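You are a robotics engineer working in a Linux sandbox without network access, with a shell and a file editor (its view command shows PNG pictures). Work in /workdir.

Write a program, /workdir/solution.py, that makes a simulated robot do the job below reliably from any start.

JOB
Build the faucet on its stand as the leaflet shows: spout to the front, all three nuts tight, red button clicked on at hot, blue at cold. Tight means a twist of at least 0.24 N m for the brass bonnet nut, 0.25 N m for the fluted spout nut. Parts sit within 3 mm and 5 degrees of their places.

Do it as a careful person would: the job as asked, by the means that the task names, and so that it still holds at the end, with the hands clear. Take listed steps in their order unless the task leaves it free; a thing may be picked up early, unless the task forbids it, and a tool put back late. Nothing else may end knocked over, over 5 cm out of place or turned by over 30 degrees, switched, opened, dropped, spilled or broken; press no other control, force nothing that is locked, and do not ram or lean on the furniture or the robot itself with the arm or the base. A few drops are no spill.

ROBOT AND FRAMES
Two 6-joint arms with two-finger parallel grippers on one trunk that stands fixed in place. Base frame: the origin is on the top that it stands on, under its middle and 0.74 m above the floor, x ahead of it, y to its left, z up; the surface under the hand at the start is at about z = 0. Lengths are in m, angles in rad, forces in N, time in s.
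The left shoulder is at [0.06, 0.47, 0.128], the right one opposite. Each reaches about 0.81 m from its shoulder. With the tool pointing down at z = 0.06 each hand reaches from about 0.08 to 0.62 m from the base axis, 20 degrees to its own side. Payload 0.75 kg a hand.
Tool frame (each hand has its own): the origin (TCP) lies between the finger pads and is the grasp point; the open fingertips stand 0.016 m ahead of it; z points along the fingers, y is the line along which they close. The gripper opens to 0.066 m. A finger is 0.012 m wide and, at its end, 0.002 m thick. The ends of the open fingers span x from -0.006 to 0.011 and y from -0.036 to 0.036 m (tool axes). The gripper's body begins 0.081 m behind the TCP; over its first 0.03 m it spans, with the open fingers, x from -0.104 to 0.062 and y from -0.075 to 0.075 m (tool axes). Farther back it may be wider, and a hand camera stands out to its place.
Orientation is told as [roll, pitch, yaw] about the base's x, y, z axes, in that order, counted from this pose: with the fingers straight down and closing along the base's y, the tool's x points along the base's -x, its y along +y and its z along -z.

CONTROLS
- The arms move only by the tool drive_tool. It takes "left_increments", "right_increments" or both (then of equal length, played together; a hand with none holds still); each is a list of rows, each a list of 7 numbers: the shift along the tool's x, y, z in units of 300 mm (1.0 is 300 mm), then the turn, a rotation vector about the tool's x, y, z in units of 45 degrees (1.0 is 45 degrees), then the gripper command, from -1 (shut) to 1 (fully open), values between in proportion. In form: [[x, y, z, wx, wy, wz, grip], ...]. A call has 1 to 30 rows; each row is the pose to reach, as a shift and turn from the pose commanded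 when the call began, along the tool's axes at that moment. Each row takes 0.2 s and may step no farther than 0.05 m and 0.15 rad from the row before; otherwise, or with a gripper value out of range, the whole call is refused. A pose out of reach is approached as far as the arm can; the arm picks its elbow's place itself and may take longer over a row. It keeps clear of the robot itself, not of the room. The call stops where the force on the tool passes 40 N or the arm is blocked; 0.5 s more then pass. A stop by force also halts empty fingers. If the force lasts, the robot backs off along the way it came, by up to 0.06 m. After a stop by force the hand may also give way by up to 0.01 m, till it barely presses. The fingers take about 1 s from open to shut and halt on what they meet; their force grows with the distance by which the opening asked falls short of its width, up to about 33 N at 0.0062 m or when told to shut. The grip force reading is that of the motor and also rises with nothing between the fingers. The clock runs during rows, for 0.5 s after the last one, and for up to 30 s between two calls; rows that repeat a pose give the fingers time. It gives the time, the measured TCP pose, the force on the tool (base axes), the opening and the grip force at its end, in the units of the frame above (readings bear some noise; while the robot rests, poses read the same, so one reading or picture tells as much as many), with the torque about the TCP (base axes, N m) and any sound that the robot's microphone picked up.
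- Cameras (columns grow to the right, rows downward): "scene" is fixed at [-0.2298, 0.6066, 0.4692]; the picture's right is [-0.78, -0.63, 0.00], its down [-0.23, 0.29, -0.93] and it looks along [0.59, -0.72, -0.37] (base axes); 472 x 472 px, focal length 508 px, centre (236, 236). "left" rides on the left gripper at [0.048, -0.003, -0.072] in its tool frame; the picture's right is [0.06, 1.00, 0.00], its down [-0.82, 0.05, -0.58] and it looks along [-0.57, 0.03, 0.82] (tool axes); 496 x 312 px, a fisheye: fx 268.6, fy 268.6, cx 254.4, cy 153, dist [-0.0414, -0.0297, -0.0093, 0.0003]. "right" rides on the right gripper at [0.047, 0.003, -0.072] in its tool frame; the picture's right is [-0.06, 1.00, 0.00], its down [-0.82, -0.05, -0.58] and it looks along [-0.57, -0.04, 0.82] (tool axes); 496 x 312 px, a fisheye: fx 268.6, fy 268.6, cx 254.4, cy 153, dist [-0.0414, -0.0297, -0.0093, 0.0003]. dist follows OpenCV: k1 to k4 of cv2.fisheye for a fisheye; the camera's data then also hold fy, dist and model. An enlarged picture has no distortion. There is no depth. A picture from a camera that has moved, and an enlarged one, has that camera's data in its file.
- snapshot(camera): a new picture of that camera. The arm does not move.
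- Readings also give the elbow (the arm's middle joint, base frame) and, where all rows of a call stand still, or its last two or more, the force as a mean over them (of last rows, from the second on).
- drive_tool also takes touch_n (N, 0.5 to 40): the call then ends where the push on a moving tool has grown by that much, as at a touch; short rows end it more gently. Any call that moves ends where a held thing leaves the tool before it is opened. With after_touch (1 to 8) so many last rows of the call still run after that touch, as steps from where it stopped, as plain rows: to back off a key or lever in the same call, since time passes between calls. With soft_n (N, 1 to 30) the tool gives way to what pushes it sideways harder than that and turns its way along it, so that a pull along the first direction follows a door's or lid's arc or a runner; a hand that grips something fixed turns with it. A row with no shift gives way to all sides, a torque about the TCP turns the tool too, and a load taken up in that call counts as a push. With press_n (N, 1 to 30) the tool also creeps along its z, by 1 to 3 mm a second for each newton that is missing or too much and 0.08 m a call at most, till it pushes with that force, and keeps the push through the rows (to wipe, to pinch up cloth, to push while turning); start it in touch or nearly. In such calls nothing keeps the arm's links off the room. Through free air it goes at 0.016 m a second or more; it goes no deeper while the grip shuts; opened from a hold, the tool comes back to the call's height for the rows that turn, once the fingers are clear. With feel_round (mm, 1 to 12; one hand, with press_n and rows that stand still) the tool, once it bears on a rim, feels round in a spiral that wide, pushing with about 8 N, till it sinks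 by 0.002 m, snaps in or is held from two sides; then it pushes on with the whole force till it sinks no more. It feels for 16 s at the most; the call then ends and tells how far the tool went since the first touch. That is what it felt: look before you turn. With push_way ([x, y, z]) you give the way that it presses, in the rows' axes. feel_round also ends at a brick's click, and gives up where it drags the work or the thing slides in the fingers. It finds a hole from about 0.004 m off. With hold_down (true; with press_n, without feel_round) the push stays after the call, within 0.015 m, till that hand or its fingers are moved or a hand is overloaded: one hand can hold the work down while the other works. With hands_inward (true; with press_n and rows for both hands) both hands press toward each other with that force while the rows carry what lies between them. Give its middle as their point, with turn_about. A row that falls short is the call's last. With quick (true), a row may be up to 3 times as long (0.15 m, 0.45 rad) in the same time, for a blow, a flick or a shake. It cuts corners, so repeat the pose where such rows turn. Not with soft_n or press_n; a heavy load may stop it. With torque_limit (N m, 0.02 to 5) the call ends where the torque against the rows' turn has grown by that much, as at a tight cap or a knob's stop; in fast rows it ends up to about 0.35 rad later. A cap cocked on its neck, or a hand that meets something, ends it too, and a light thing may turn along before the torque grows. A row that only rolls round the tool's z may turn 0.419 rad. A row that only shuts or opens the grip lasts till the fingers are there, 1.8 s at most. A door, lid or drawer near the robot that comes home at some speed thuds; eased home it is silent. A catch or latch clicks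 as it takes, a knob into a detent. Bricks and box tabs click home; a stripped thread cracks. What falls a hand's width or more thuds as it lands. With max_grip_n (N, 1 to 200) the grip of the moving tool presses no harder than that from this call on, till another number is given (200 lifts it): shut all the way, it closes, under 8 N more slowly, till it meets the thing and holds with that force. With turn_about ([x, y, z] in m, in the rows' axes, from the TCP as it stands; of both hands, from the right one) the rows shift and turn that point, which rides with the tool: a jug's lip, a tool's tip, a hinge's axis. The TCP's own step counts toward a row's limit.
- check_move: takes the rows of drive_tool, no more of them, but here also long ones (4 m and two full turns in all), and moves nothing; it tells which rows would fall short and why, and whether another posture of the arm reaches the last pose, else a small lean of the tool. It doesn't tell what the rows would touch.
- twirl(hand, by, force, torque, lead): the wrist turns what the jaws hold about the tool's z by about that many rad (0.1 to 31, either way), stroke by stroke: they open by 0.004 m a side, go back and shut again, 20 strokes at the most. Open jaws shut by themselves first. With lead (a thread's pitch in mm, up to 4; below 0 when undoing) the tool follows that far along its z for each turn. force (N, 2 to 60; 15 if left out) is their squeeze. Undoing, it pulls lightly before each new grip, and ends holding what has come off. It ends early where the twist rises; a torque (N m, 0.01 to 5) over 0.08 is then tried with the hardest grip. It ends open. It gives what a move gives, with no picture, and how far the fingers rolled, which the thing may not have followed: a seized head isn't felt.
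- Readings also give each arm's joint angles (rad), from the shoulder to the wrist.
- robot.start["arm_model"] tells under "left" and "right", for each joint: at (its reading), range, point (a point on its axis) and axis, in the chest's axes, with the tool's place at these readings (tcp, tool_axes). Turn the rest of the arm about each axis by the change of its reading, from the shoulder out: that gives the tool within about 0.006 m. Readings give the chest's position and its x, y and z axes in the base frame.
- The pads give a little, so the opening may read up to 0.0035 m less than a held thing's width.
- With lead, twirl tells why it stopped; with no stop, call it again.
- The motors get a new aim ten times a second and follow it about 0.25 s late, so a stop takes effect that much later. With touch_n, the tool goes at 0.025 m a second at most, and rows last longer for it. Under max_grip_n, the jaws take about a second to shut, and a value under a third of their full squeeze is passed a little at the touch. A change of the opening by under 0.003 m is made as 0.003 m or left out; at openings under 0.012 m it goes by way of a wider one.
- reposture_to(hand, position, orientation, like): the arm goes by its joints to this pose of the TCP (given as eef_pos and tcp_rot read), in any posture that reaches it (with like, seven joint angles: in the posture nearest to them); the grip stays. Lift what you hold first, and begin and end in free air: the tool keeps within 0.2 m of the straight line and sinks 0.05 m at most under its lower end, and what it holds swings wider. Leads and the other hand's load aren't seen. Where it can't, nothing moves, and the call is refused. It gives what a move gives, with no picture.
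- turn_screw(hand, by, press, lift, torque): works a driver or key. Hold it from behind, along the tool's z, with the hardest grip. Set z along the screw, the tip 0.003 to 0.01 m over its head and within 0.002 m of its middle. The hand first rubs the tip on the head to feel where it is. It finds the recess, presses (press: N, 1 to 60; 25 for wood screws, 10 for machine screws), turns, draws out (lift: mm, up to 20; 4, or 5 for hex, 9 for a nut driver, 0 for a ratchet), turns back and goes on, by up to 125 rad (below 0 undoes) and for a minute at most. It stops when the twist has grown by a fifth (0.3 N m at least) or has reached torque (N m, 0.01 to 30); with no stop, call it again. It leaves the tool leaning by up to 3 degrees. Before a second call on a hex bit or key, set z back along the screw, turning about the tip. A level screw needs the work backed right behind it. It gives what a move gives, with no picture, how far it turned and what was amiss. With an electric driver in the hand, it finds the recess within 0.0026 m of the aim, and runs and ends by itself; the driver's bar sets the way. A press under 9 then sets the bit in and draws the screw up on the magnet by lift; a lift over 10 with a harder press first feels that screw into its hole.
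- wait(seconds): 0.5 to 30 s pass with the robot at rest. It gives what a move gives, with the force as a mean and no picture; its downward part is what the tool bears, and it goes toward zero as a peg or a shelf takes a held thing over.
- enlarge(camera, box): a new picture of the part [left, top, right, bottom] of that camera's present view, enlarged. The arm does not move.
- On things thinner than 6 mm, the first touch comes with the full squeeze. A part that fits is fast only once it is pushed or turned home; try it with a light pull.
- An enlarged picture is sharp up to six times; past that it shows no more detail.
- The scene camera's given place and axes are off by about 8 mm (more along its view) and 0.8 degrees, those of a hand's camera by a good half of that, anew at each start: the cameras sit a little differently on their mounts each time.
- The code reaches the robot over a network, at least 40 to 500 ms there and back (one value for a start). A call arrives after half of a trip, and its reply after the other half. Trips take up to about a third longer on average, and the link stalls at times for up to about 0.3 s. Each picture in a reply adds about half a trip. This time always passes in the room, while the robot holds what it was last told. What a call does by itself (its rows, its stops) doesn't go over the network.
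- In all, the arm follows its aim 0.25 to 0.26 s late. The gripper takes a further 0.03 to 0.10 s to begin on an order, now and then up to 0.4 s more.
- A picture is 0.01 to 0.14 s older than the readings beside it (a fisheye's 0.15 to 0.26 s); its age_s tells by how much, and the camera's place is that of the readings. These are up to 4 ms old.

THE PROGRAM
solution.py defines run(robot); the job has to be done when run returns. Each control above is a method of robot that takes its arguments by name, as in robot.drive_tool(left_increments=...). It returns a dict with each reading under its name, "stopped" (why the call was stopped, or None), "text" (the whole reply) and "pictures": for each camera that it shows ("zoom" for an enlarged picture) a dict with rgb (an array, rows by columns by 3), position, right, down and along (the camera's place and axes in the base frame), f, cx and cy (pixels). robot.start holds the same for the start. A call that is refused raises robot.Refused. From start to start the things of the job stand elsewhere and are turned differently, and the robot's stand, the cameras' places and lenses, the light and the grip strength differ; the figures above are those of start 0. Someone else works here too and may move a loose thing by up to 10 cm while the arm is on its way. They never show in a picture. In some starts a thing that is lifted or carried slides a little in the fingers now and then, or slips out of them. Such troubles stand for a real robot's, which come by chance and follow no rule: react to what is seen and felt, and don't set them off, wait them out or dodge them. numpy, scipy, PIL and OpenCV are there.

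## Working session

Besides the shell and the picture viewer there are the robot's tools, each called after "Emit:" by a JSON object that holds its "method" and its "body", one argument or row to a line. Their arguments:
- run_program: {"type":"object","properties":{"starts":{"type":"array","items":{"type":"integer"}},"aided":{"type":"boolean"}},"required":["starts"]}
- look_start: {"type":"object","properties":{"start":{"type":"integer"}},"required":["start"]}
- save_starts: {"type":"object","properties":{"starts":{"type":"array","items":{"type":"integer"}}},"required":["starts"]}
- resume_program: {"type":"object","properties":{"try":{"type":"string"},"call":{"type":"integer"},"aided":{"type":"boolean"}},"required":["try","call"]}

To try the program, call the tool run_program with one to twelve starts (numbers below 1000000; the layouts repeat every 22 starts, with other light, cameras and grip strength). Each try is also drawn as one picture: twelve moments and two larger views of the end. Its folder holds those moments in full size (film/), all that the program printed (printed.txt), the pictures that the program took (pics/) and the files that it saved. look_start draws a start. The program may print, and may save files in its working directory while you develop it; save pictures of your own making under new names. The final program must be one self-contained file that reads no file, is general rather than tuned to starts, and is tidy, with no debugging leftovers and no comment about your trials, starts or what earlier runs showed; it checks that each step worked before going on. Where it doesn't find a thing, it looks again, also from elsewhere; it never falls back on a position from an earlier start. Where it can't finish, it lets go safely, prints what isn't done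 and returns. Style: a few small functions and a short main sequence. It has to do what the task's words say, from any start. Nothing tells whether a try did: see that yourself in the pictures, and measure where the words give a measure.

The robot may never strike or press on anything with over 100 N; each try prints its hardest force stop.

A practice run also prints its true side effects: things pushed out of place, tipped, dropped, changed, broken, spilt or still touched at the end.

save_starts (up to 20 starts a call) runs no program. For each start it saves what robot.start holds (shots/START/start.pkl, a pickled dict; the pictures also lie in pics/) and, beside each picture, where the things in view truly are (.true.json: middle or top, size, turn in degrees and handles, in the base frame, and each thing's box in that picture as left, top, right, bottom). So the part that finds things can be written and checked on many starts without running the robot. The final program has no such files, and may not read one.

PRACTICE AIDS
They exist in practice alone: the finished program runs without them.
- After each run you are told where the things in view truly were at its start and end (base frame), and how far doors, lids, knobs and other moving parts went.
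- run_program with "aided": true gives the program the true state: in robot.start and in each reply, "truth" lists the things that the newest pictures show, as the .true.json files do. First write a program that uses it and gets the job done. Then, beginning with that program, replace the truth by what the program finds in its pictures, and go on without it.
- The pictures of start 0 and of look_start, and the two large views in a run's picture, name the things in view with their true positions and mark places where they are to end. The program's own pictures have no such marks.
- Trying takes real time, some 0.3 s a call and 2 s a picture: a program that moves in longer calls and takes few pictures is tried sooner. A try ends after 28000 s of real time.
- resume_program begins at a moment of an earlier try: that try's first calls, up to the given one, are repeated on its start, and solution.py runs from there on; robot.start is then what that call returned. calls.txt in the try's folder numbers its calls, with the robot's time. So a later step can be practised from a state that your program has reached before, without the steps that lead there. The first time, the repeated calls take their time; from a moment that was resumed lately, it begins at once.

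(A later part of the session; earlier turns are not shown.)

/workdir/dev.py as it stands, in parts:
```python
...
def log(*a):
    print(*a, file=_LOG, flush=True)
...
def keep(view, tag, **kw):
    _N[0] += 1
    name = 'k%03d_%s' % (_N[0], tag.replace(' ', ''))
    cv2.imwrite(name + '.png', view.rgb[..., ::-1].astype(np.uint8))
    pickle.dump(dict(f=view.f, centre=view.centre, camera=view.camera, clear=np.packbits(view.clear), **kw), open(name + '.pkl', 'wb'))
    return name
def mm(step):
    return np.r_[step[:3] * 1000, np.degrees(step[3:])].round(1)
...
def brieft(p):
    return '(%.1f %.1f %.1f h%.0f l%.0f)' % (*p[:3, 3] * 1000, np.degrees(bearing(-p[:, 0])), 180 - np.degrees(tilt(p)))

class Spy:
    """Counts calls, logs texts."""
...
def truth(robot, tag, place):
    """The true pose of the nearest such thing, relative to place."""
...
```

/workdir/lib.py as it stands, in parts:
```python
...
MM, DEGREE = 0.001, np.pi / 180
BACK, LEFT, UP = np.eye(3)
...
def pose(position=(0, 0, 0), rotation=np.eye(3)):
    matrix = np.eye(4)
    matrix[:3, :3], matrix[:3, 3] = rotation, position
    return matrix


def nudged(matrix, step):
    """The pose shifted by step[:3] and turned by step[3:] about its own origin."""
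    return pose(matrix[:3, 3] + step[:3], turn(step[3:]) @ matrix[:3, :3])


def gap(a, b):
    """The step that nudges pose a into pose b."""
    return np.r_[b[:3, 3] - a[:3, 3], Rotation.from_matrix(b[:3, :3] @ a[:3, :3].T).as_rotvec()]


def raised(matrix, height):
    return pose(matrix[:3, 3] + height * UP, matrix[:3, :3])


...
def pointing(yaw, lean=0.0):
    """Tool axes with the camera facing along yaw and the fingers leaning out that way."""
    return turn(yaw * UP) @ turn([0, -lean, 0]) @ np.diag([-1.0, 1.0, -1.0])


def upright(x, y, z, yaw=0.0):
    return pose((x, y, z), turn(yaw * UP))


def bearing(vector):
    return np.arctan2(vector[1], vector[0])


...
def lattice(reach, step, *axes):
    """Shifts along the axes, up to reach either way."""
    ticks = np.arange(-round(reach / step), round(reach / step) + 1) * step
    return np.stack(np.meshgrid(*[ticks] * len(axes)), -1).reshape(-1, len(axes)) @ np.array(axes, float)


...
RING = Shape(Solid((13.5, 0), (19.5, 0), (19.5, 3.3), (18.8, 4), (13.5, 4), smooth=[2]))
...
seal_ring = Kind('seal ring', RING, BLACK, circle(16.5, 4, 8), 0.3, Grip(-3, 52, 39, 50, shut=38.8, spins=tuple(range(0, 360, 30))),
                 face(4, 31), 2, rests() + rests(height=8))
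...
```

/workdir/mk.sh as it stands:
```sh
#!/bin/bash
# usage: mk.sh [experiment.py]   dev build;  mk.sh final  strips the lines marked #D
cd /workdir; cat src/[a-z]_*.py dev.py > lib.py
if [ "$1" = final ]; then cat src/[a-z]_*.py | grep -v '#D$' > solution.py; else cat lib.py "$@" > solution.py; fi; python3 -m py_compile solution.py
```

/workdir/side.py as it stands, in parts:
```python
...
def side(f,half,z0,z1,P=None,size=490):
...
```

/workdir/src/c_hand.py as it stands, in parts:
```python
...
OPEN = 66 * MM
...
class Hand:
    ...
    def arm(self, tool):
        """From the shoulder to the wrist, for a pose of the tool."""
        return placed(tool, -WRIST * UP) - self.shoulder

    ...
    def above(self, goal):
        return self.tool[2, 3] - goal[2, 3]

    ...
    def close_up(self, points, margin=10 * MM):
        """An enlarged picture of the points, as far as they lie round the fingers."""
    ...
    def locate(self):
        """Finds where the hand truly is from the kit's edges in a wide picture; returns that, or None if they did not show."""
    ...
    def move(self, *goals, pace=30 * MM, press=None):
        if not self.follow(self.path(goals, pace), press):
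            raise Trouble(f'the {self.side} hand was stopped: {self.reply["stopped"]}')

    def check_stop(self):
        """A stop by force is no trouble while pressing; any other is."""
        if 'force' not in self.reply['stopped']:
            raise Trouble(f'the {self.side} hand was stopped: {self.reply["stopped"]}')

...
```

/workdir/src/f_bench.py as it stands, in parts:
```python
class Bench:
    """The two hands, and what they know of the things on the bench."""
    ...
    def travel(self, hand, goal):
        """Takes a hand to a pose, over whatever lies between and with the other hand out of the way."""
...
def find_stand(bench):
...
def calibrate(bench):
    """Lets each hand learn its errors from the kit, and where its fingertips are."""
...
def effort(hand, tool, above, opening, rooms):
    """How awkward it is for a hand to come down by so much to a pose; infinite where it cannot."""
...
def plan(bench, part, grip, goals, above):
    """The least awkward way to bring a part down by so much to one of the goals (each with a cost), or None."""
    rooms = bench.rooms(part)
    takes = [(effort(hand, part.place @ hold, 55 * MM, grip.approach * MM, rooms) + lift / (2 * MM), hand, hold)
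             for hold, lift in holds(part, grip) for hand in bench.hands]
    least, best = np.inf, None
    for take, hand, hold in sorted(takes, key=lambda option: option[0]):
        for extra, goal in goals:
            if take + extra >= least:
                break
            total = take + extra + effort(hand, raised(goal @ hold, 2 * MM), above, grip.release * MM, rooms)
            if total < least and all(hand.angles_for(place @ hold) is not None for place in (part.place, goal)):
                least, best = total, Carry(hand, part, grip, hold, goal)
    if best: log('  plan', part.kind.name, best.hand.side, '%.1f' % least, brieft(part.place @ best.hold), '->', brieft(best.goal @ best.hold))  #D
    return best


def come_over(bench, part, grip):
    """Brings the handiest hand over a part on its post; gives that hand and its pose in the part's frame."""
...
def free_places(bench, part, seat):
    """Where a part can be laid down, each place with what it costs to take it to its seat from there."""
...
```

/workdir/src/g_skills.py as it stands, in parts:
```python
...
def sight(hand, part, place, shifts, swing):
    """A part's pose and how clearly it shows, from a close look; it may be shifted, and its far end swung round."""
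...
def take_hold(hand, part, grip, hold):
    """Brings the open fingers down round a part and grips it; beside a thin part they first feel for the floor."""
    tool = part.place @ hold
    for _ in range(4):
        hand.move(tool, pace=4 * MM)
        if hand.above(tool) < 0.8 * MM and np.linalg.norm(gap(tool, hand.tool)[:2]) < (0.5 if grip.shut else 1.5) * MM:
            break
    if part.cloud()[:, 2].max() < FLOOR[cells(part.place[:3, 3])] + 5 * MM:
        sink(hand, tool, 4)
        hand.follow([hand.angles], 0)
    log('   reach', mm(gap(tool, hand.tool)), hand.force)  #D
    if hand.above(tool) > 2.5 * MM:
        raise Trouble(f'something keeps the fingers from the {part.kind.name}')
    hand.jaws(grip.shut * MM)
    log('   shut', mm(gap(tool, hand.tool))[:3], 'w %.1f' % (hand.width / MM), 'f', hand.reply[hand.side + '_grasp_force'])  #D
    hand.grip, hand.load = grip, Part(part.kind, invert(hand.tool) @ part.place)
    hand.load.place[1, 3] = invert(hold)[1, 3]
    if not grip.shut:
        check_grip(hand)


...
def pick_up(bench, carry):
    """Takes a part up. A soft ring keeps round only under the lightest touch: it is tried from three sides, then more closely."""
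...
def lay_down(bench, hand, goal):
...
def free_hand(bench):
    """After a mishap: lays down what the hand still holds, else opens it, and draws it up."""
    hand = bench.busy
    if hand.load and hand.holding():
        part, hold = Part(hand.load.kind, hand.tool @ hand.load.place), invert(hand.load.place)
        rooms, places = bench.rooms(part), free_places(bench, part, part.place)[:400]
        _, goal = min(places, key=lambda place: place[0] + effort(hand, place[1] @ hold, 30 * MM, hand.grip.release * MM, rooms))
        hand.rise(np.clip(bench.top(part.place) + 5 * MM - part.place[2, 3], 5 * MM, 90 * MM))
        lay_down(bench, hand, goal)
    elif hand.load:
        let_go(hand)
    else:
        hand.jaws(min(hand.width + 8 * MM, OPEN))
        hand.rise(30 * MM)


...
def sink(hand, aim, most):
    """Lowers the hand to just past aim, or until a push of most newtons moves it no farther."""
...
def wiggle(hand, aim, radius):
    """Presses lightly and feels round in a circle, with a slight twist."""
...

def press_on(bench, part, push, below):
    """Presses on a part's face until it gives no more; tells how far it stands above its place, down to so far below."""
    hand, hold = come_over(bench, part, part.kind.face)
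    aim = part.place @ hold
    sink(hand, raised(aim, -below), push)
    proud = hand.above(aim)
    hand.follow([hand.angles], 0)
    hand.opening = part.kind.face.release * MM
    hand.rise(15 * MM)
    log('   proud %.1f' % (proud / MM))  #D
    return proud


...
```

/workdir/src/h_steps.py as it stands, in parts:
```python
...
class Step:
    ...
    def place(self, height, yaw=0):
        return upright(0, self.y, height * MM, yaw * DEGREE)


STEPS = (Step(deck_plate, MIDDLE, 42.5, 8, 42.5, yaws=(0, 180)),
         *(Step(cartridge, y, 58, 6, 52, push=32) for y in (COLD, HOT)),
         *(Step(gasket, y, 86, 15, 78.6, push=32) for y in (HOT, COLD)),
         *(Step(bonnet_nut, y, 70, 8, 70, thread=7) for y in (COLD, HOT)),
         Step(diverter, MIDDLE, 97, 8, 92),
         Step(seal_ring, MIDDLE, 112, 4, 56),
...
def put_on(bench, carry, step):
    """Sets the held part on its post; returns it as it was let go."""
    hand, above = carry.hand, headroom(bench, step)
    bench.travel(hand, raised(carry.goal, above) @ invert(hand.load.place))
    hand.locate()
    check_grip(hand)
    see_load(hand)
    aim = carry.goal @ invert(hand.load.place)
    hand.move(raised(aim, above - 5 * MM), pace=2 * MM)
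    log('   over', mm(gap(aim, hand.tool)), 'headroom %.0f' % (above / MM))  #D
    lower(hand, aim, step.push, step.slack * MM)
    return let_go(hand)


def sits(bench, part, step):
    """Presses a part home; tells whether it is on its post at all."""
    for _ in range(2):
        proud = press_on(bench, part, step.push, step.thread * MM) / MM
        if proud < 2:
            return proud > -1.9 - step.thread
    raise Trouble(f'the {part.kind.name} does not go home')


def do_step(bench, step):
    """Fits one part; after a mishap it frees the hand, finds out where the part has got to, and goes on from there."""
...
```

```bash
cd /workdir; for s in 24 25 29 30 31; do echo "--- $s"; ./lg 056_start$s 150 | grep -vE 'found|tips|locate' | head -24; done
```

```text
--- 24
/workdir/runs/056_start24
== direct
 plan seal ring right 4.3 (150.0 -244.1 33.0 h90 l0) -> (1.3 1.3 125.0 h45 l0)
 pre seal ring k015 (151.2 -245.9 20.0 y-0 t0.0) moved [1.2 0.1 0. -0. 0. -0. ] c 0.42 TRUE d[-0.2 0.9 -0. ] z20 y0 t0
 reach [0.2 -0. -0.7 0. 0.1 0.1] [2.9 0.8 4. ]
 shut [0.2 -0.2 -2.1] w 38.9 f 0.3
 lifted w 38.9
 held seal ring k016 (150.5 -245.8 54.4 y0 t0.1) moved [0.3 0.3 0. -0. -0. 0. ] c 0.36 TRUE d[-0.5 0.8 0.6] z55 y0 t0
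 held seal ring k017 (0.0 -0.3 128.2 y-45 t0.6) moved [-0.2 -0.2 0. 0. 0. 0. ] c 0.32 TRUE d[-0. 0.3 -0.2] z127 y-45 t1
 held seal ring k018 (0.0 -0.3 128.2 y-45 t0.6) moved [-0. -0. 0. 0. 0. 0.] c 0.32 TRUE d[-0. 0.3 -0.2] z127 y-45 t1
 over [0.3 0.4 13.3 -0.2 -0.5 -0.2] headroom 16
 sink 4 10.6/4 8.5/5 6.7/4 5.6/5 1.5/3 -3.0/5 [0.5 -0.2] [2. 2.3]
 sink 4 70.5/4 64.9/4 59.9/4 .. 9.9/5 7.9/5 6.8/4 0.3/8 0.3/17 [-0.5 -1. ] [5. 5.5]
 proud 0.3
== relay
--- 25
/workdir/runs/056_start25
== direct
 plan seal ring right 4.2 (150.0 -244.1 33.0 h90 l0) -> (1.0 1.6 125.0 h60 l0)
 pre seal ring k015 (151.1 -245.3 20.0 y0 t0.0) moved [1.1 0.7 -0. -0. 0. 0. ] c 0.40 TRUE d[-0.2 0.3 0. ] z20 y0 t0
 reach [0.3 0.1 0.7 -0.1 -0. 0.2] [1.2 1.2 5.1]
 shut [-0.3 -0.2 -1.8] w 39.0 f 0.3
 lifted w 39.0
 held seal ring k016 (151.5 -244.8 58.1 y0 t0.2) moved [0.2 0.3 -0. -0. -0. 0. ] c 0.34 TRUE d[-0.5 -0.2 -0.1] z58 y0 t0
 held seal ring k017 (1.1 -0.4 127.7 y-30 t0.6) moved [-0.4 -0.3 0. -0. 0. -0. ] c 0.30 TRUE d[-0.1 0.4 -0.7] z127 y-30 t1
 held seal ring k018 (1.1 -0.4 127.7 y-30 t0.6) moved [0. -0. -0. -0. 0. -0.] c 0.31 TRUE d[-0.1 0.4 -0.7] z127 y-30 t1
 over [1.7 -0.9 10.9 -0.3 -0.2 0.1] headroom 16
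 sink 4 7.9/4 4.6/5 0.9/5 -2.4/5 [1.4 -1. ] [1. 2.7]
 sink 4 74.8/7 71.0/6 67.2/6 66.4/13 66.2/20 [-1.8 1.4] [1. 7.4]
 proud 66.2
 sink 4 77.0/7 72.5/10 71.4/18 [-1.7 0.7] [0.9 5.2]
 proud 71.4
 TROUBLE the seal ring does not go home
 sink 4 77.4/15 77.4/11 [-0.3 0.9] [-4.2 -6.1]
 proud 77.4
 sink 4 73.9/5 73.6/12 73.4/20 [-0.9 1.1] [2.8 6.1]
 proud 73.4
 TROUBLE the seal ring does not go home
 sink 4 75.1/7 73.1/7 71.7/11 71.3/17 [-0.8 0.6] [0.1 3.1]
 proud 71.3
--- 29
/workdir/runs/056_start29
== direct
 plan seal ring right 4.3 (150.0 -244.1 33.0 h90 l0) -> (1.3 1.3 125.0 h45 l0)
 pre seal ring k015 (151.2 -245.3 20.0 y0 t0.0) moved [1.2 0.7 -0. 0. -0. 0. ] c 0.46 TRUE d[-0.2 0.3 0. ] z20 y0 t0
 reach [-0.2 -0.1 -1.2 -0.2 0.1 -0.3] [12.4 3.2 -2.5]
 shut [-0.1 -0.3 -0.3] w 39.0 f 0.0
 lifted w 39.0
 held seal ring k016 (150.2 -245.7 57.5 y-0 t0.2) moved [-0.1 -0.4 -0. -0. 0. 0. ] c 0.40 TRUE d[-0.2 0.7 0.5] z58 y0 t0
 held seal ring k017 (0.8 0.4 133.6 y-45 t0.6) moved [0. -0.1 -0. -0. 0. -0. ] c 0.34 TRUE d[0.2 0.6 -0.6] z133 y-45 t1
 held seal ring k018 (0.8 0.4 133.6 y-45 t0.6) moved [-0. 0. -0. -0. 0. -0.] c 0.34 TRUE d[0.2 0.6 -0.6] z133 y-45 t1
 over [0.6 -0.7 8.5 -0.2 -0.3 -0.2] headroom 16
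 sink 4 7.1/4 4.3/5 -0.2/4 -3.2/6 [-0.6 0.2] [1.3 3.4]
 sink 4 76.7/4 73.5/7 71.8/5 71.6/10 70.2/10 [1.3 2.2] [7. 8.8]
 proud 70.2
 sink 4 74.1/5 71.0/7 69.5/8 69.3/13 69.3/12 [0.2 2.2] [5.5 6.7]
 proud 69.3
 TROUBLE the seal ring does not go home
 sink 4 71.3/6 70.1/11 69.4/15 [0.2 1.9] [11.8 14.8]
 proud 69.4
 sink 4 73.3/2 70.4/6 69.0/11 .. 10.1/5 4.4/4 2.7/10 2.5/13 2.5/15 [-1. 0.4] [-2.8 -2.7]
 proud 2.5
 TROUBLE the seal ring does not go home
 sink 4 73.7/3 69.3/4 63.9/4 .. 29.1/7 27.5/5 26.3/5 22.9/10 21.9/7 [0.5 0.5] [1.3 2.8]
 proud 21.9
--- 30
/workdir/runs/056_start30
== direct
 plan seal ring right 4.2 (150.0 -244.1 33.0 h90 l0) -> (1.0 1.6 125.0 h60 l0)
 pre seal ring k015 (151.4 -245.4 20.0 y0 t0.0) moved [1.4 0.6 -0. -0. -0. 0. ] c 0.38 TRUE d[-0.4 0.4 0. ] z20 y0 t0
 reach [0.2 0. 0. -0.1 0.1 0.2] [0.9 0.4 4.1]
 shut [0.5 0.3 -1.3] w 39.0 f 0.0
 lifted w 39.0
 held seal ring k016 (152.0 -244.5 60.6 y0 t0.4) moved [0.1 0.3 -0. -0. 0. -0. ] c 0.34 TRUE d[0. -0.5 0.4] z60 y0 t0
 held seal ring k017 (1.8 -0.9 126.9 y-30 t0.7) moved [-0.3 -0.2 -0. -0. 0. -0. ] c 0.30 TRUE d[0.2 -0.1 -0.9] z126 y-30 t1
 held seal ring k018 (2.0 -1.0 126.9 y-30 t0.8) moved [0.2 -0.1 -0. -0. 0. -0. ] c 0.30 TRUE d[0.1 0. -0.9] z126 y-30 t1
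 over [0.9 -0.2 11.4 -0.2 -0.2 -0. ] headroom 16
 sink 4 8.6/4 6.5/4 3.7/5 1.4/4 -1.3/4 -4.8/4 [0.6 -0.6] [1.1 2.6]
 sink 4 74.7/5 71.7/5 69.3/5 .. 6.1/4 3.7/5 0.8/5 0.3/13 0.3/17 [1.1 0.5] [3.5 5. ]
 proud 0.3
== relay
--- 31
/workdir/runs/056_start31
== direct
 plan seal ring right 5.7 (150.2 -246.0 33.9 h-0 l8) -> (0.1 0.1 125.9 h45 l8)
 pre seal ring k015 (151.1 -245.9 20.0 y0 t0.0) moved [1.1 0.1 -0. -0. 0. 0. ] c 0.34 TRUE d[-0.1 0.9 0. ] z20 y0 t0
 reach [-0.1 -0.1 -0.7 -0. 0.1 -0.1] [4. 2.3 -5.2]
 shut [-0.1 -0.2 0.1] w 39.0 f 0.1
 lifted w 39.0
 held seal ring k016 (148.7 -245.9 58.1 y-0 t0.3) moved [-0.2 -0.1 -0. 0. 0. 0. ] c 0.29 TRUE d[0.3 0.9 -0.1] z58 y0 t0
 held seal ring k017 (-1.8 1.6 132.3 y45 t0.6) moved [-0.1 -0.2 -0. -0. 0. -0. ] c 0.29 TRUE d[0.8 0.3 -0.3] z132 y45 t1
 held seal ring k018 (-1.8 1.7 132.3 y45 t0.6) moved [0. 0. -0. -0. 0. -0.] c 0.29 TRUE d[0.8 0.3 -0.3] z132 y45 t1
 over [1.3 -0.9 12. -0.2 -0.4 -0.2] headroom 16
 sink 4 9.7/4 7.3/6 5.3/6 3.8/5 1.5/6 1.0/5 -7.0/4 [-0.4 -0.8] [1.6 3.5]
 sink 4 73.2/3 71.8/12 71.5/9 [0.9 -1.5] [1.5 0.4]
 proud 71.5
 sink 4 74.8/1 71.8/2 69.3/5 .. 3.4/5 0.9/5 -0.6/10 -0.7/15 -0.6/16 [1.3 -0.4] [4.4 5.3]
 proud -0.6
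== relay
```

```bash
cd /workdir && ls runs/056_start25/film | head -20; ./lg 056_start29 150 | grep -vE 'found|tips|locate' | tail -n +24 | head -30; for s in 26 27 28; do ./lg 056_start$s 150 | grep -E 'over|sink|proud|#'; done
```

```text
00_0s.png
01_23s.png
02_46s.png
03_68s.png
04_89s.png
05_114s.png
06_172s.png
07_204s.png
08_239s.png
09_281s.png
10_332s.png
11_381s.png
 proud 21.9
 sink 4 74.6/6 73.0/5 70.5/4 .. 10.5/5 9.0/4 7.8/5 0.3/4 -0.1/12 [0.8 0.5] [6.7 6.9]
 proud -0.1
== relay
 over [0.8 -0.1 11.4 -0.2 -0.2 0. ] headroom 16
 sink 4 9.7/4 8.1/4 6.4/4 2.2/4 -1.6/4 -4.9/-2 [0.3 -0.3] [-6.6 -6.2]
 sink 4 69.2/4 63.3/3 56.8/4 .. 7.5/3 2.5/3 -0.2/10 -0.2/15 -0.3/17 [-0.8 -0.5] [2.5 1.7]
 proud -0.3
 over [1.5 -0.4 13.2 -0.2 -0.5 -0.3] headroom 16
 sink 4 10.0/3 6.9/4 4.0/4 0.7/5 -2.5/3 [0.3 -0.1] [3.8 4.3]
 sink 4 70.1/4 65.1/5 60.5/4 .. 9.0/4 4.7/5 0.1/10 0.1/17 0.1/16 [0.8 -0.9] [0.3 -0.3]
 proud 0.1
 over [0.2 -0.8 10.8 -0.5 -0.3 -0.1] headroom 16
 sink 4 8.1/5 4.6/5 2.3/4 -0.4/6 -3.8/5 [0.8 -0.8] [2.1 1.9]
 sink 4 73.4/4 70.8/4 67.1/5 .. 7.8/4 4.8/5 1.5/4 0.1/12 0.2/16 [1.3 -0.3] [-1.2 -2.2]
 proud 0.2
```

View /workdir/runs/056_start25/film.png

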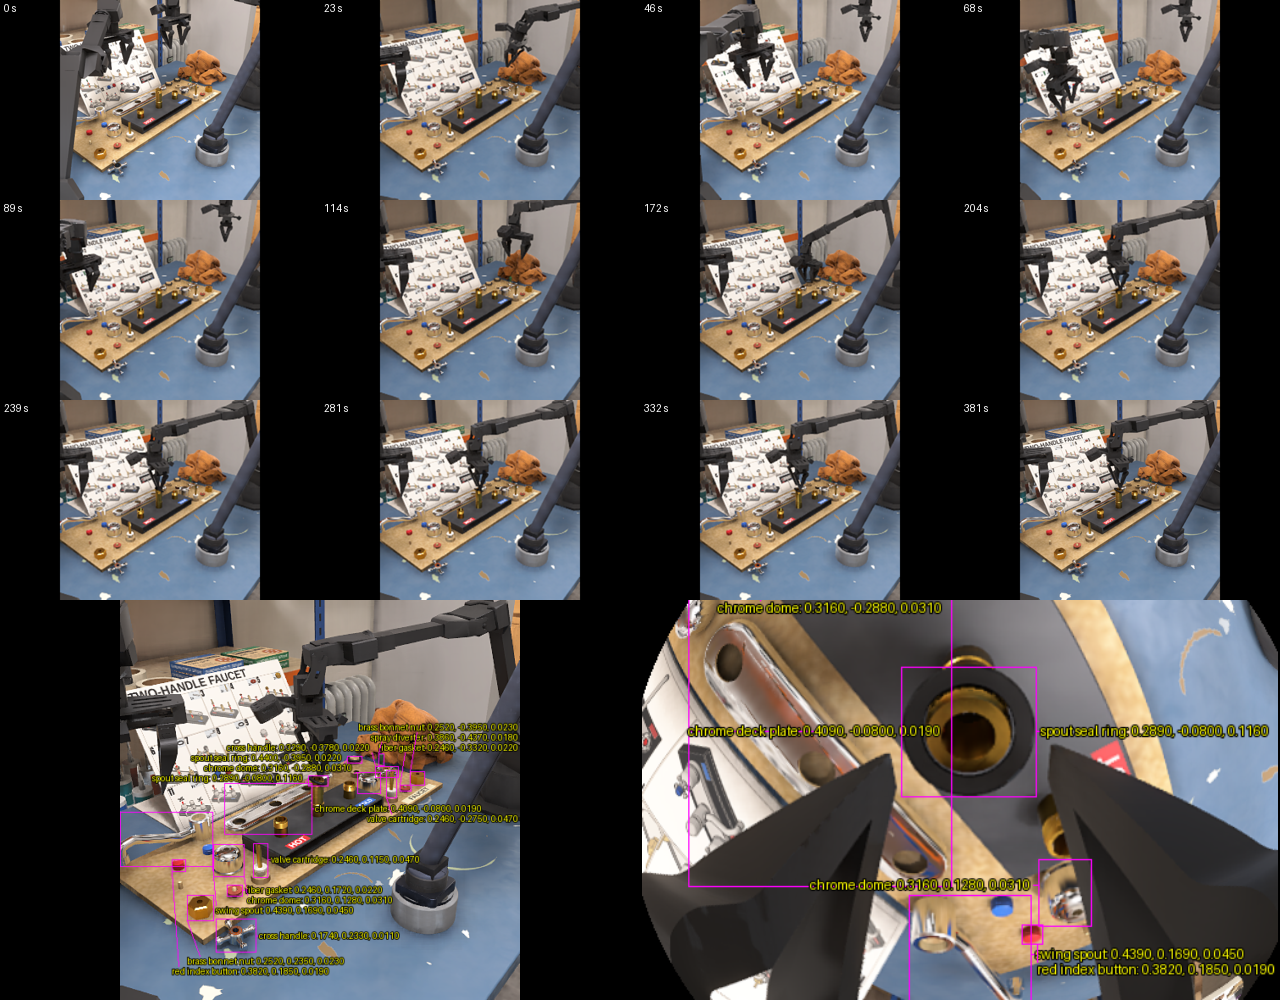

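```bash
cd /workdir && for d in runs/051*; do echo $d; awk '/== STEP (8|10) /{p=1} /== STEP (9|11) /{p=0} p' $d/dev.log | sed 's/  */ /g; s/\[ /[/g' | grep -E '^ (reach|shut|over|wiggle|proud|TROUBLE|sink 4 1?[0-9]\.|held)' | sed -E 's/held seal ring k[0-9]+ \([^)]*\) moved \[[^]]*\] c [0-9.]+//; s/^ reach \[([^ ]+ [^ ]+ [^ ]+).*/R[\1]/; s/^ over \[([^ ]+ [^ ]+).*/O[\1]/; s/^ sink 4 .* ([^ ]+) \[[^]]*\] \[[^]]*\]$/S\1/; s/ shut /G/; s/ f [0-9.]+//; s/TRUE //' | tr '\n' ' ' | cut -c1-900; echo; done
```

```text
runs/051_start1
R[0.9 1.7 0.2] G[0.6 1.2 -0.7] w 37.8 S1.2/18 S2.3/21 R[0.1 -1. -0.] G[0.3 -1.2 0.2] w 20.8   d[-0.1 -0.9 0.2] z134 y-62 t1 O[0.5 1.1] S2.2/12  wiggle 1.2 [0. -0.7 0.4] S0.6/15  proud 0.7 R[0.4 0.8 0.4] G[0.3 0.8 0.4] w 37.8  TROUBLE the right hand was stopped: stopped in row 17 (right hand): the held thing left the tool; the commanded pose is now the measured one  TROUBLE no seal ring is to be seen  TROUBLE no seal ring is to be seen  TROUBLE no seal ring is to be seen  TROUBLE no seal ring is to be seen  TROUBLE no seal ring is to be seen  TROUBLE no seal ring is to be seen 

runs/051_start10
R[-0.4 0.7 -0.2] G[-0.5 0.5 -0.5] w 38.0 S3.9/16 S2.6/19 R[1. 0.4 -0.1] G[0.9 0.4 0.2] w 20.9   d[-0.8 -0.2 -1. ] z137 y-80 t1 O[-0.4 0.4] S1.9/18  wiggle 1.2 [-0.3 0.2 0.5] S0.5/18  proud 0.7 R[0.9 0.2 -0.] G[0.7 -0.1 -1.3] w 38.0 S3.0/16 S2.4/16 R[2.1 -1.1 -0.2] G[2.2 -0.9 0.1] w 20.7   d[-0.8 -0.4 -0.5] z136 y-41 t0 O[-0.1 -0.6] S1.9/16  wiggle 1.2 [-0. -1.1 2.1] S0.4/15  proud 0.5 

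runs/051_start11
R[-1.1 0.9 -0.5] G[-0.9 0.8 -1.3] w 37.8 S4.4/16 S2.4/15 R[-0.4 -1.1 -0.3] G[0.6 -0. 2.5] w 20.8   d[-0.9 -0.7 2.3] z140 y-65 t1 O[0.4 -0.2] S-1.7/16  proud 0.9 R[-0. 1.1 -0.9] G[-1. 0.5 -2.5] w 36.7  TROUBLE the right hand was stopped: stopped in row 16 (right hand): the held thing left the tool; the commanded pose is now the measured one  TROUBLE the seal ring cannot be reached  TROUBLE the seal ring cannot be reached  TROUBLE the seal ring cannot be reached  TROUBLE the seal ring cannot be reached  TROUBLE the seal ring cannot be reached  TROUBLE the seal ring cannot be reached 

runs/051_start12
R[-1.3 1.1 -0.5] G[-1.6 0.7 -1.6] w 37.0 S12.0/12  TROUBLE the seal ring is not in the fingers  TROUBLE the seal ring is not where it was  TROUBLE the seal ring is not where it was R[-0.6 3.3 -0.2] G[-1.4 2.7 -0.9] w 36.6  TROUBLE the right hand was stopped: stopped in row 16 (right hand): the held thing left the tool; the commanded pose is now the measured one  TROUBLE the seal ring is not where it was  TROUBLE the seal ring is not where it was  TROUBLE the seal ring is not where it was 

runs/051_start2
R[0.8 -0.1 0.6] G[-0.6 -0. -2.2] w 37.8  TROUBLE the right hand was stopped: stopped in row 8 (right hand): the held thing left the tool; the commanded pose is now the measured one  TROUBLE the seal ring is not where it was  TROUBLE the seal ring is not where it was  TROUBLE the seal ring is not where it was  TROUBLE the seal ring is not where it was  TROUBLE the seal ring is not where it was  TROUBLE the seal ring is not where it was 

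runs/051_start3
R[-0.9 -0.2 -0.1] G[-1.8 -0.6 -1.5] w 38.0 S2.8/19 S2.7/21 R[1.1 0.6 -0.1] G[0.6 0.1 0.6] w 20.8   d[-1. -0.4 0. ] z136 y270 t0 O[-1. 0.3] S-0.0/17  proud 0.6 R[-0.3 -0.2 0.7] G[-0.7 -0.1 0.2] w 38.0 S1.3/14 S2.2/18 R[-0.5 -0.1 -0.3] G[-0.6 2.4 2.3] w 20.8   d[-0.9 -1.2 1.4] z139 y-25 t1 O[-0.7 0.4] S-1.7/18  proud 1.3 

runs/051_start4
R[-0.9 1.3 -0.6] G[-1.2 1.3 -1.5] w 37.7 S4.9/19 S2.5/17 R[0.6 -0.9 0.] G[0.7 -0.2 2. ] w 20.7   d[-1.5 -1.5 1.2] z139 y-89 t0 O[0.1 0.4] S0.6/14  proud 63.7  proud 0.5 R[-1. 1.6 -0.1] G[-1.2 1.1 -0.5] w 36.6  TROUBLE the right hand was stopped: stopped in row 17 (right hand): the held thing left the tool; the commanded pose is now the measured one  TROUBLE the seal ring cannot be reached  TROUBLE the seal ring cannot be reached  TROUBLE the seal ring cannot be reached  TROUBLE the seal ring cannot be reached  TROUBLE the seal ring cannot be reached  TROUBLE the seal ring cannot be reached 

runs/051_start5
R[1. 0.7 -0.3] G[0.5 0.7 -1.7] w 37.8  TROUBLE the right hand was stopped: stopped in row 14 (right hand): the held thing left the tool; the commanded pose is now the measured one S2.9/33 S2.5/25 R[-0.8 -0.4 -0.4] G[-1.1 -0.8 -0.1] w 20.6   d[-0.7 0.2 -0. ] z136 y5 t1 O[0.2 -0.7] S0.5/16  proud 0.2 R[-0.4 -0.3 -0.4] G[-0.5 -1.4 -1.7] w 36.7 S3.0/20 S2.0/20 R[-0.4 0.4 -0.3] G[-1.2 1.1 0.9] w 20.7   d[-0.8 -0.8 0.9] z138 y120 t0 O[-1.3 0.2] S-0.0/6  proud 33.2 S0.9/10  proud 0.9 

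runs/051_start6
R[-0.4 0.5 0.3] G[-0.7 0.5 -1. ] w 37.8 S3.7/22 S2.5/19 R[0.6 -0.7 -0.1] G[0.6 -0.5 0.2] w 21.0   d[-0.1 -0.1 -1. ] z138 y-62 t0 O[-0.7 0.2] S0.1/18  proud 0.5 R[-0.8 2.9 -0.4] G[-1. 2.5 -1.6] w 37.8  TROUBLE the right hand was stopped: stopped in row 8 (right hand): the held thing left the tool; the commanded pose is now the measured one  TROUBLE the seal ring is not where it was  TROUBLE the seal ring is not where it was  TROUBLE the seal ring is not where it was  TROUBLE the seal ring is not where it was  TROUBLE the seal ring is not where it was R[-0.7 -0.5 -0.6] G[1.2 -0.2 0.6] w 23.2  TROUBLE the right hand was stopped: stopped in row 17 (right hand): the held thing left the tool; the commanded pose is now the measured one 

runs/051_start7
R[0.1 -1.3 0.4] G[0.1 -2. 0.2] w 38.0 S2.4/15 S2.7/18 R[0.4 -0.2 0.1] G[0.3 -0.4 0.4] w 21.2  TROUBLE the seal ring is not in the fingers  proud 71.6  proud -3.3 S2.2/18 R[-1.2 0.6 0.2] G[-1.3 2.1 0.7] w 21.1   d[-0.6 -0.1 -0. ] z142 y-75 t1 O[-0.6 1.] S0.1/18  proud 0.8 R[-0.2 1.1 -0.4] G[0.3 0.4 -0.2] w 36.8 S1.9/16 S1.9/15 R[2.4 0.5 0.1] G[2.4 0.4 0. ] w 20.5   d[-0.2 -0.4 -0.7] z140 y119 t0 O[-0.7 0.9] S0.7/17 S0.9/16  proud 0.9 

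runs/051_start8
R[0.1 0.4 0.2] G[0.3 0.4 -0.2] w 37.8 S2.7/18 S2.6/20 R[0.9 0.3 -0.1] G[1.3 1.4 3.5] w 25.5  TROUBLE the seal ring is not in the fingers S2.8/21 R[0.1 0.8 0.] G[-0.2 -0.7 0.2] w 21.3   d[0.4 0. -0.5] z137 y266 t1 O[-0.2 -0.3] S2.6/14  wiggle 1.2 [0.4 -0.9 -0.1]  proud 0.2 R[-0.9 0.6 -0.5] G[-0.7 0.6 -0.8] w 37.8 S1.7/12 S2.3/18 R[1.1 1. 0.3] G[1.5 1.3 0.2] w 21.0   d[-0.2 -0.7 -0.4] z135 y-25 t0 O[-0.4 -0.] S0.0/16  proud 0.7 

runs/051_start9
R[-0.4 0.3 -0.5] G[-0.2 -0.2 -0.6] w 37.8 S0.5/16 S2.3/18 R[0.2 0. 0.2] G[0.7 0.6 3.2] w 25.5  TROUBLE the seal ring is not in the fingers S2.7/21 R[0.8 -0.4 -0.2] G[2.1 0.1 2.3] w 21.0   d[-1.3 -1. 1.8] z144 y-74 t1 O[-1.1 0.2] S3.9/5  wiggle 1.2 [-0.7 0.3 0.4] S0.2/17  proud 62.4  proud 62.0  TROUBLE the seal ring does not go home  proud 61.0  proud 60.7  TROUBLE the seal ring does not go home  proud 60.8  proud 72.6  TROUBLE the seal ring does not go home  proud 65.1  proud 61.2  TROUBLE the seal ring does not go home  proud 61.2  proud 66.1  TROUBLE the seal ring does not go home  proud 64.3  proud 60.8  TROUBLE the seal ring does not go home 
```

```bash
cd /workdir && python3 - <<'P'
def sub(path, old, new):
    s = open(path).read(); assert s.count(old) == 1, (path, old, s.count(old)); open(path, 'w').write(s.replace(old, new))
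sub('src/f_bench.py', "effort(hand, raised(goal @ hold, 2 * MM), above,", "effort(hand, raised(goal @ hold, 4 * MM), above,")
sub('src/g_skills.py', "effort(hand, place[1] @ hold, 30 * MM,", "effort(hand, raised(place[1] @ hold, 4 * MM), 30 * MM,")
sub('src/g_skills.py', '''def press_on(bench, part, push, below):
    """Presses on a part's face until it gives no more; tells how far it stands above its place, down to so far below."""
    hand, hold = come_over(bench, part, part.kind.face)
    aim = part.place @ hold
    sink(hand, raised(aim, -below), push)
    proud = hand.above(aim)
''', '''def press_on(bench, part, push, below, spin):
    """Presses on a part's face until it gives no more; tells how far it stands above its place, down to so far below."""
    hand, hold = come_over(bench, part, replace(part.kind.face, spins=(spin, spin + 180)))
    aim = part.place @ hold
    peek(hand, part)  #D
    hand.settle(raised(aim, hand.above(aim)), 0.7 * MM)
    sink(hand, raised(aim, -below), push)
    if hand.above(aim) > 2 * MM:
        peek(hand, part)  #D
        wiggle(hand, aim, 1.2 * MM)
        peek(hand, part)  #D
        sink(hand, raised(aim, -below), push)
    proud = hand.above(aim)
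''')
sub('src/g_skills.py', '''    for _ in range(4):
        hand.move(tool, pace=4 * MM)
        if hand.above(tool) < 0.8 * MM and np.linalg.norm(gap(tool, hand.tool)[:2]) < (0.5 if grip.shut else 1.5) * MM:
            break
''', '''    hand.settle(tool, (0.5 if grip.shut else 1.5) * MM)
''')
sub('src/c_hand.py', '''    def check_stop(self):''', '''    def settle(self, goal, slack):
        """Goes to a pose gently, and again while it ends too high or more than slack to the side."""
        for _ in range(4):
            self.move(goal, pace=4 * MM)
            if self.above(goal) < 0.8 * MM and np.linalg.norm(gap(goal, self.tool)[:2]) < slack:
                return

    def check_stop(self):''')
sub('src/h_steps.py', '''    for _ in range(2):
        proud = press_on(bench, part, step.push, step.thread * MM) / MM''', '''    for spin in (0, 90, 45, 135):
        proud = press_on(bench, part, step.push, step.thread * MM, spin) / MM''')
sub('src/h_steps.py', '''    log('   over',''', '''    if hand.grip.shut:
        aim = nudged(aim, OFFSET)  #D
        hand.settle(raised(aim, 10 * MM), 0.5 * MM)
    log('   over',''')
P
cat >> dev.py <<'P'

OFFSET, PEEK = np.zeros(6), False
def true_of(robot, name, near):
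    things = robot.truth['things'] if isinstance(robot.truth, dict) else robot.truth
    c = [t for t in things if name in t['name']]
    if not c: return None
    t = min(c, key=lambda t: np.linalg.norm(np.array(t['centre']) - [robot.x0, -0.08, 0] - near))
    return ((np.array(t['centre']) - [robot.x0, -0.08, 0] - near * [1, 1, 0]) * 1000).round(1), 'yaw', t['yaw'], 'tilt', t['tilt']
def peek(hand, part):
    if not PEEK or not hand.robot.truth or part.kind is not seal_ring: return
    at = part.place[:3, 3] * [1, 1, 0] + 0.115 * UP
    log('   peek', keep(hand.close_up(at + RING.cloud, 8 * MM), 'peek')[:4], true_of(hand.robot, 'ring', at), brieft(hand.tool))
P
cat > x6.py <<'P'

def run(robot):
    global OFFSET, PEEK
    k = int(os.getcwd().split('start')[-1]); PEEK = True
    robot = Spy(robot); bench = Bench(robot); find_stand(bench); calibrate(bench)
    robot.x0 = 0.289 if bench.hands[0].kit[0, 3] < 0.34 else 0.389
    steps = [STEPS[8], replace(STEPS[8], seat=60)]
    def look():
        hand = bench.busy; part = bench.fitted[-1]; hand.opening = OPEN
        bench.travel(hand, upright(0, 0, 0.17, bearing(hand.arm(part.place))) @ pose([-0.01, 0, 0], pointing(0))); hand.locate()
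        sight(hand, part, part.place, lattice(1.5 * MM, 0.5 * MM, UP), 0)
    try:
        for i in (0, 7): do_step(bench, STEPS[i])
        OFFSET = 1.0 * MM * np.r_[np.cos(k * 0.8), np.sin(k * 0.8), 0, 0, 0, 0]
        log('== direct', mm(OFFSET)[:2]); do_step(bench, steps[0]); look()
        log('== relay')
        part = next(p for p in bench.loose if p.kind is seal_ring)
        relay = plan(bench, part, seal_ring.grip, free_places(bench, part, steps[1].place(50)), 30 * MM)
        pick_up(bench, relay); part = lay_down(bench, relay.hand, relay.goal)
        part.place = part.place @ upright(0, 0, 0, k * 7 * DEGREE)
        OFFSET = -1.3 * OFFSET
        log('== flat', mm(OFFSET)[:2]); do_step(bench, steps[1]); look()
    except Trouble as t:
        log('GAVE UP', t)
P
./mk.sh x6.py
```

```text
(no output)
```

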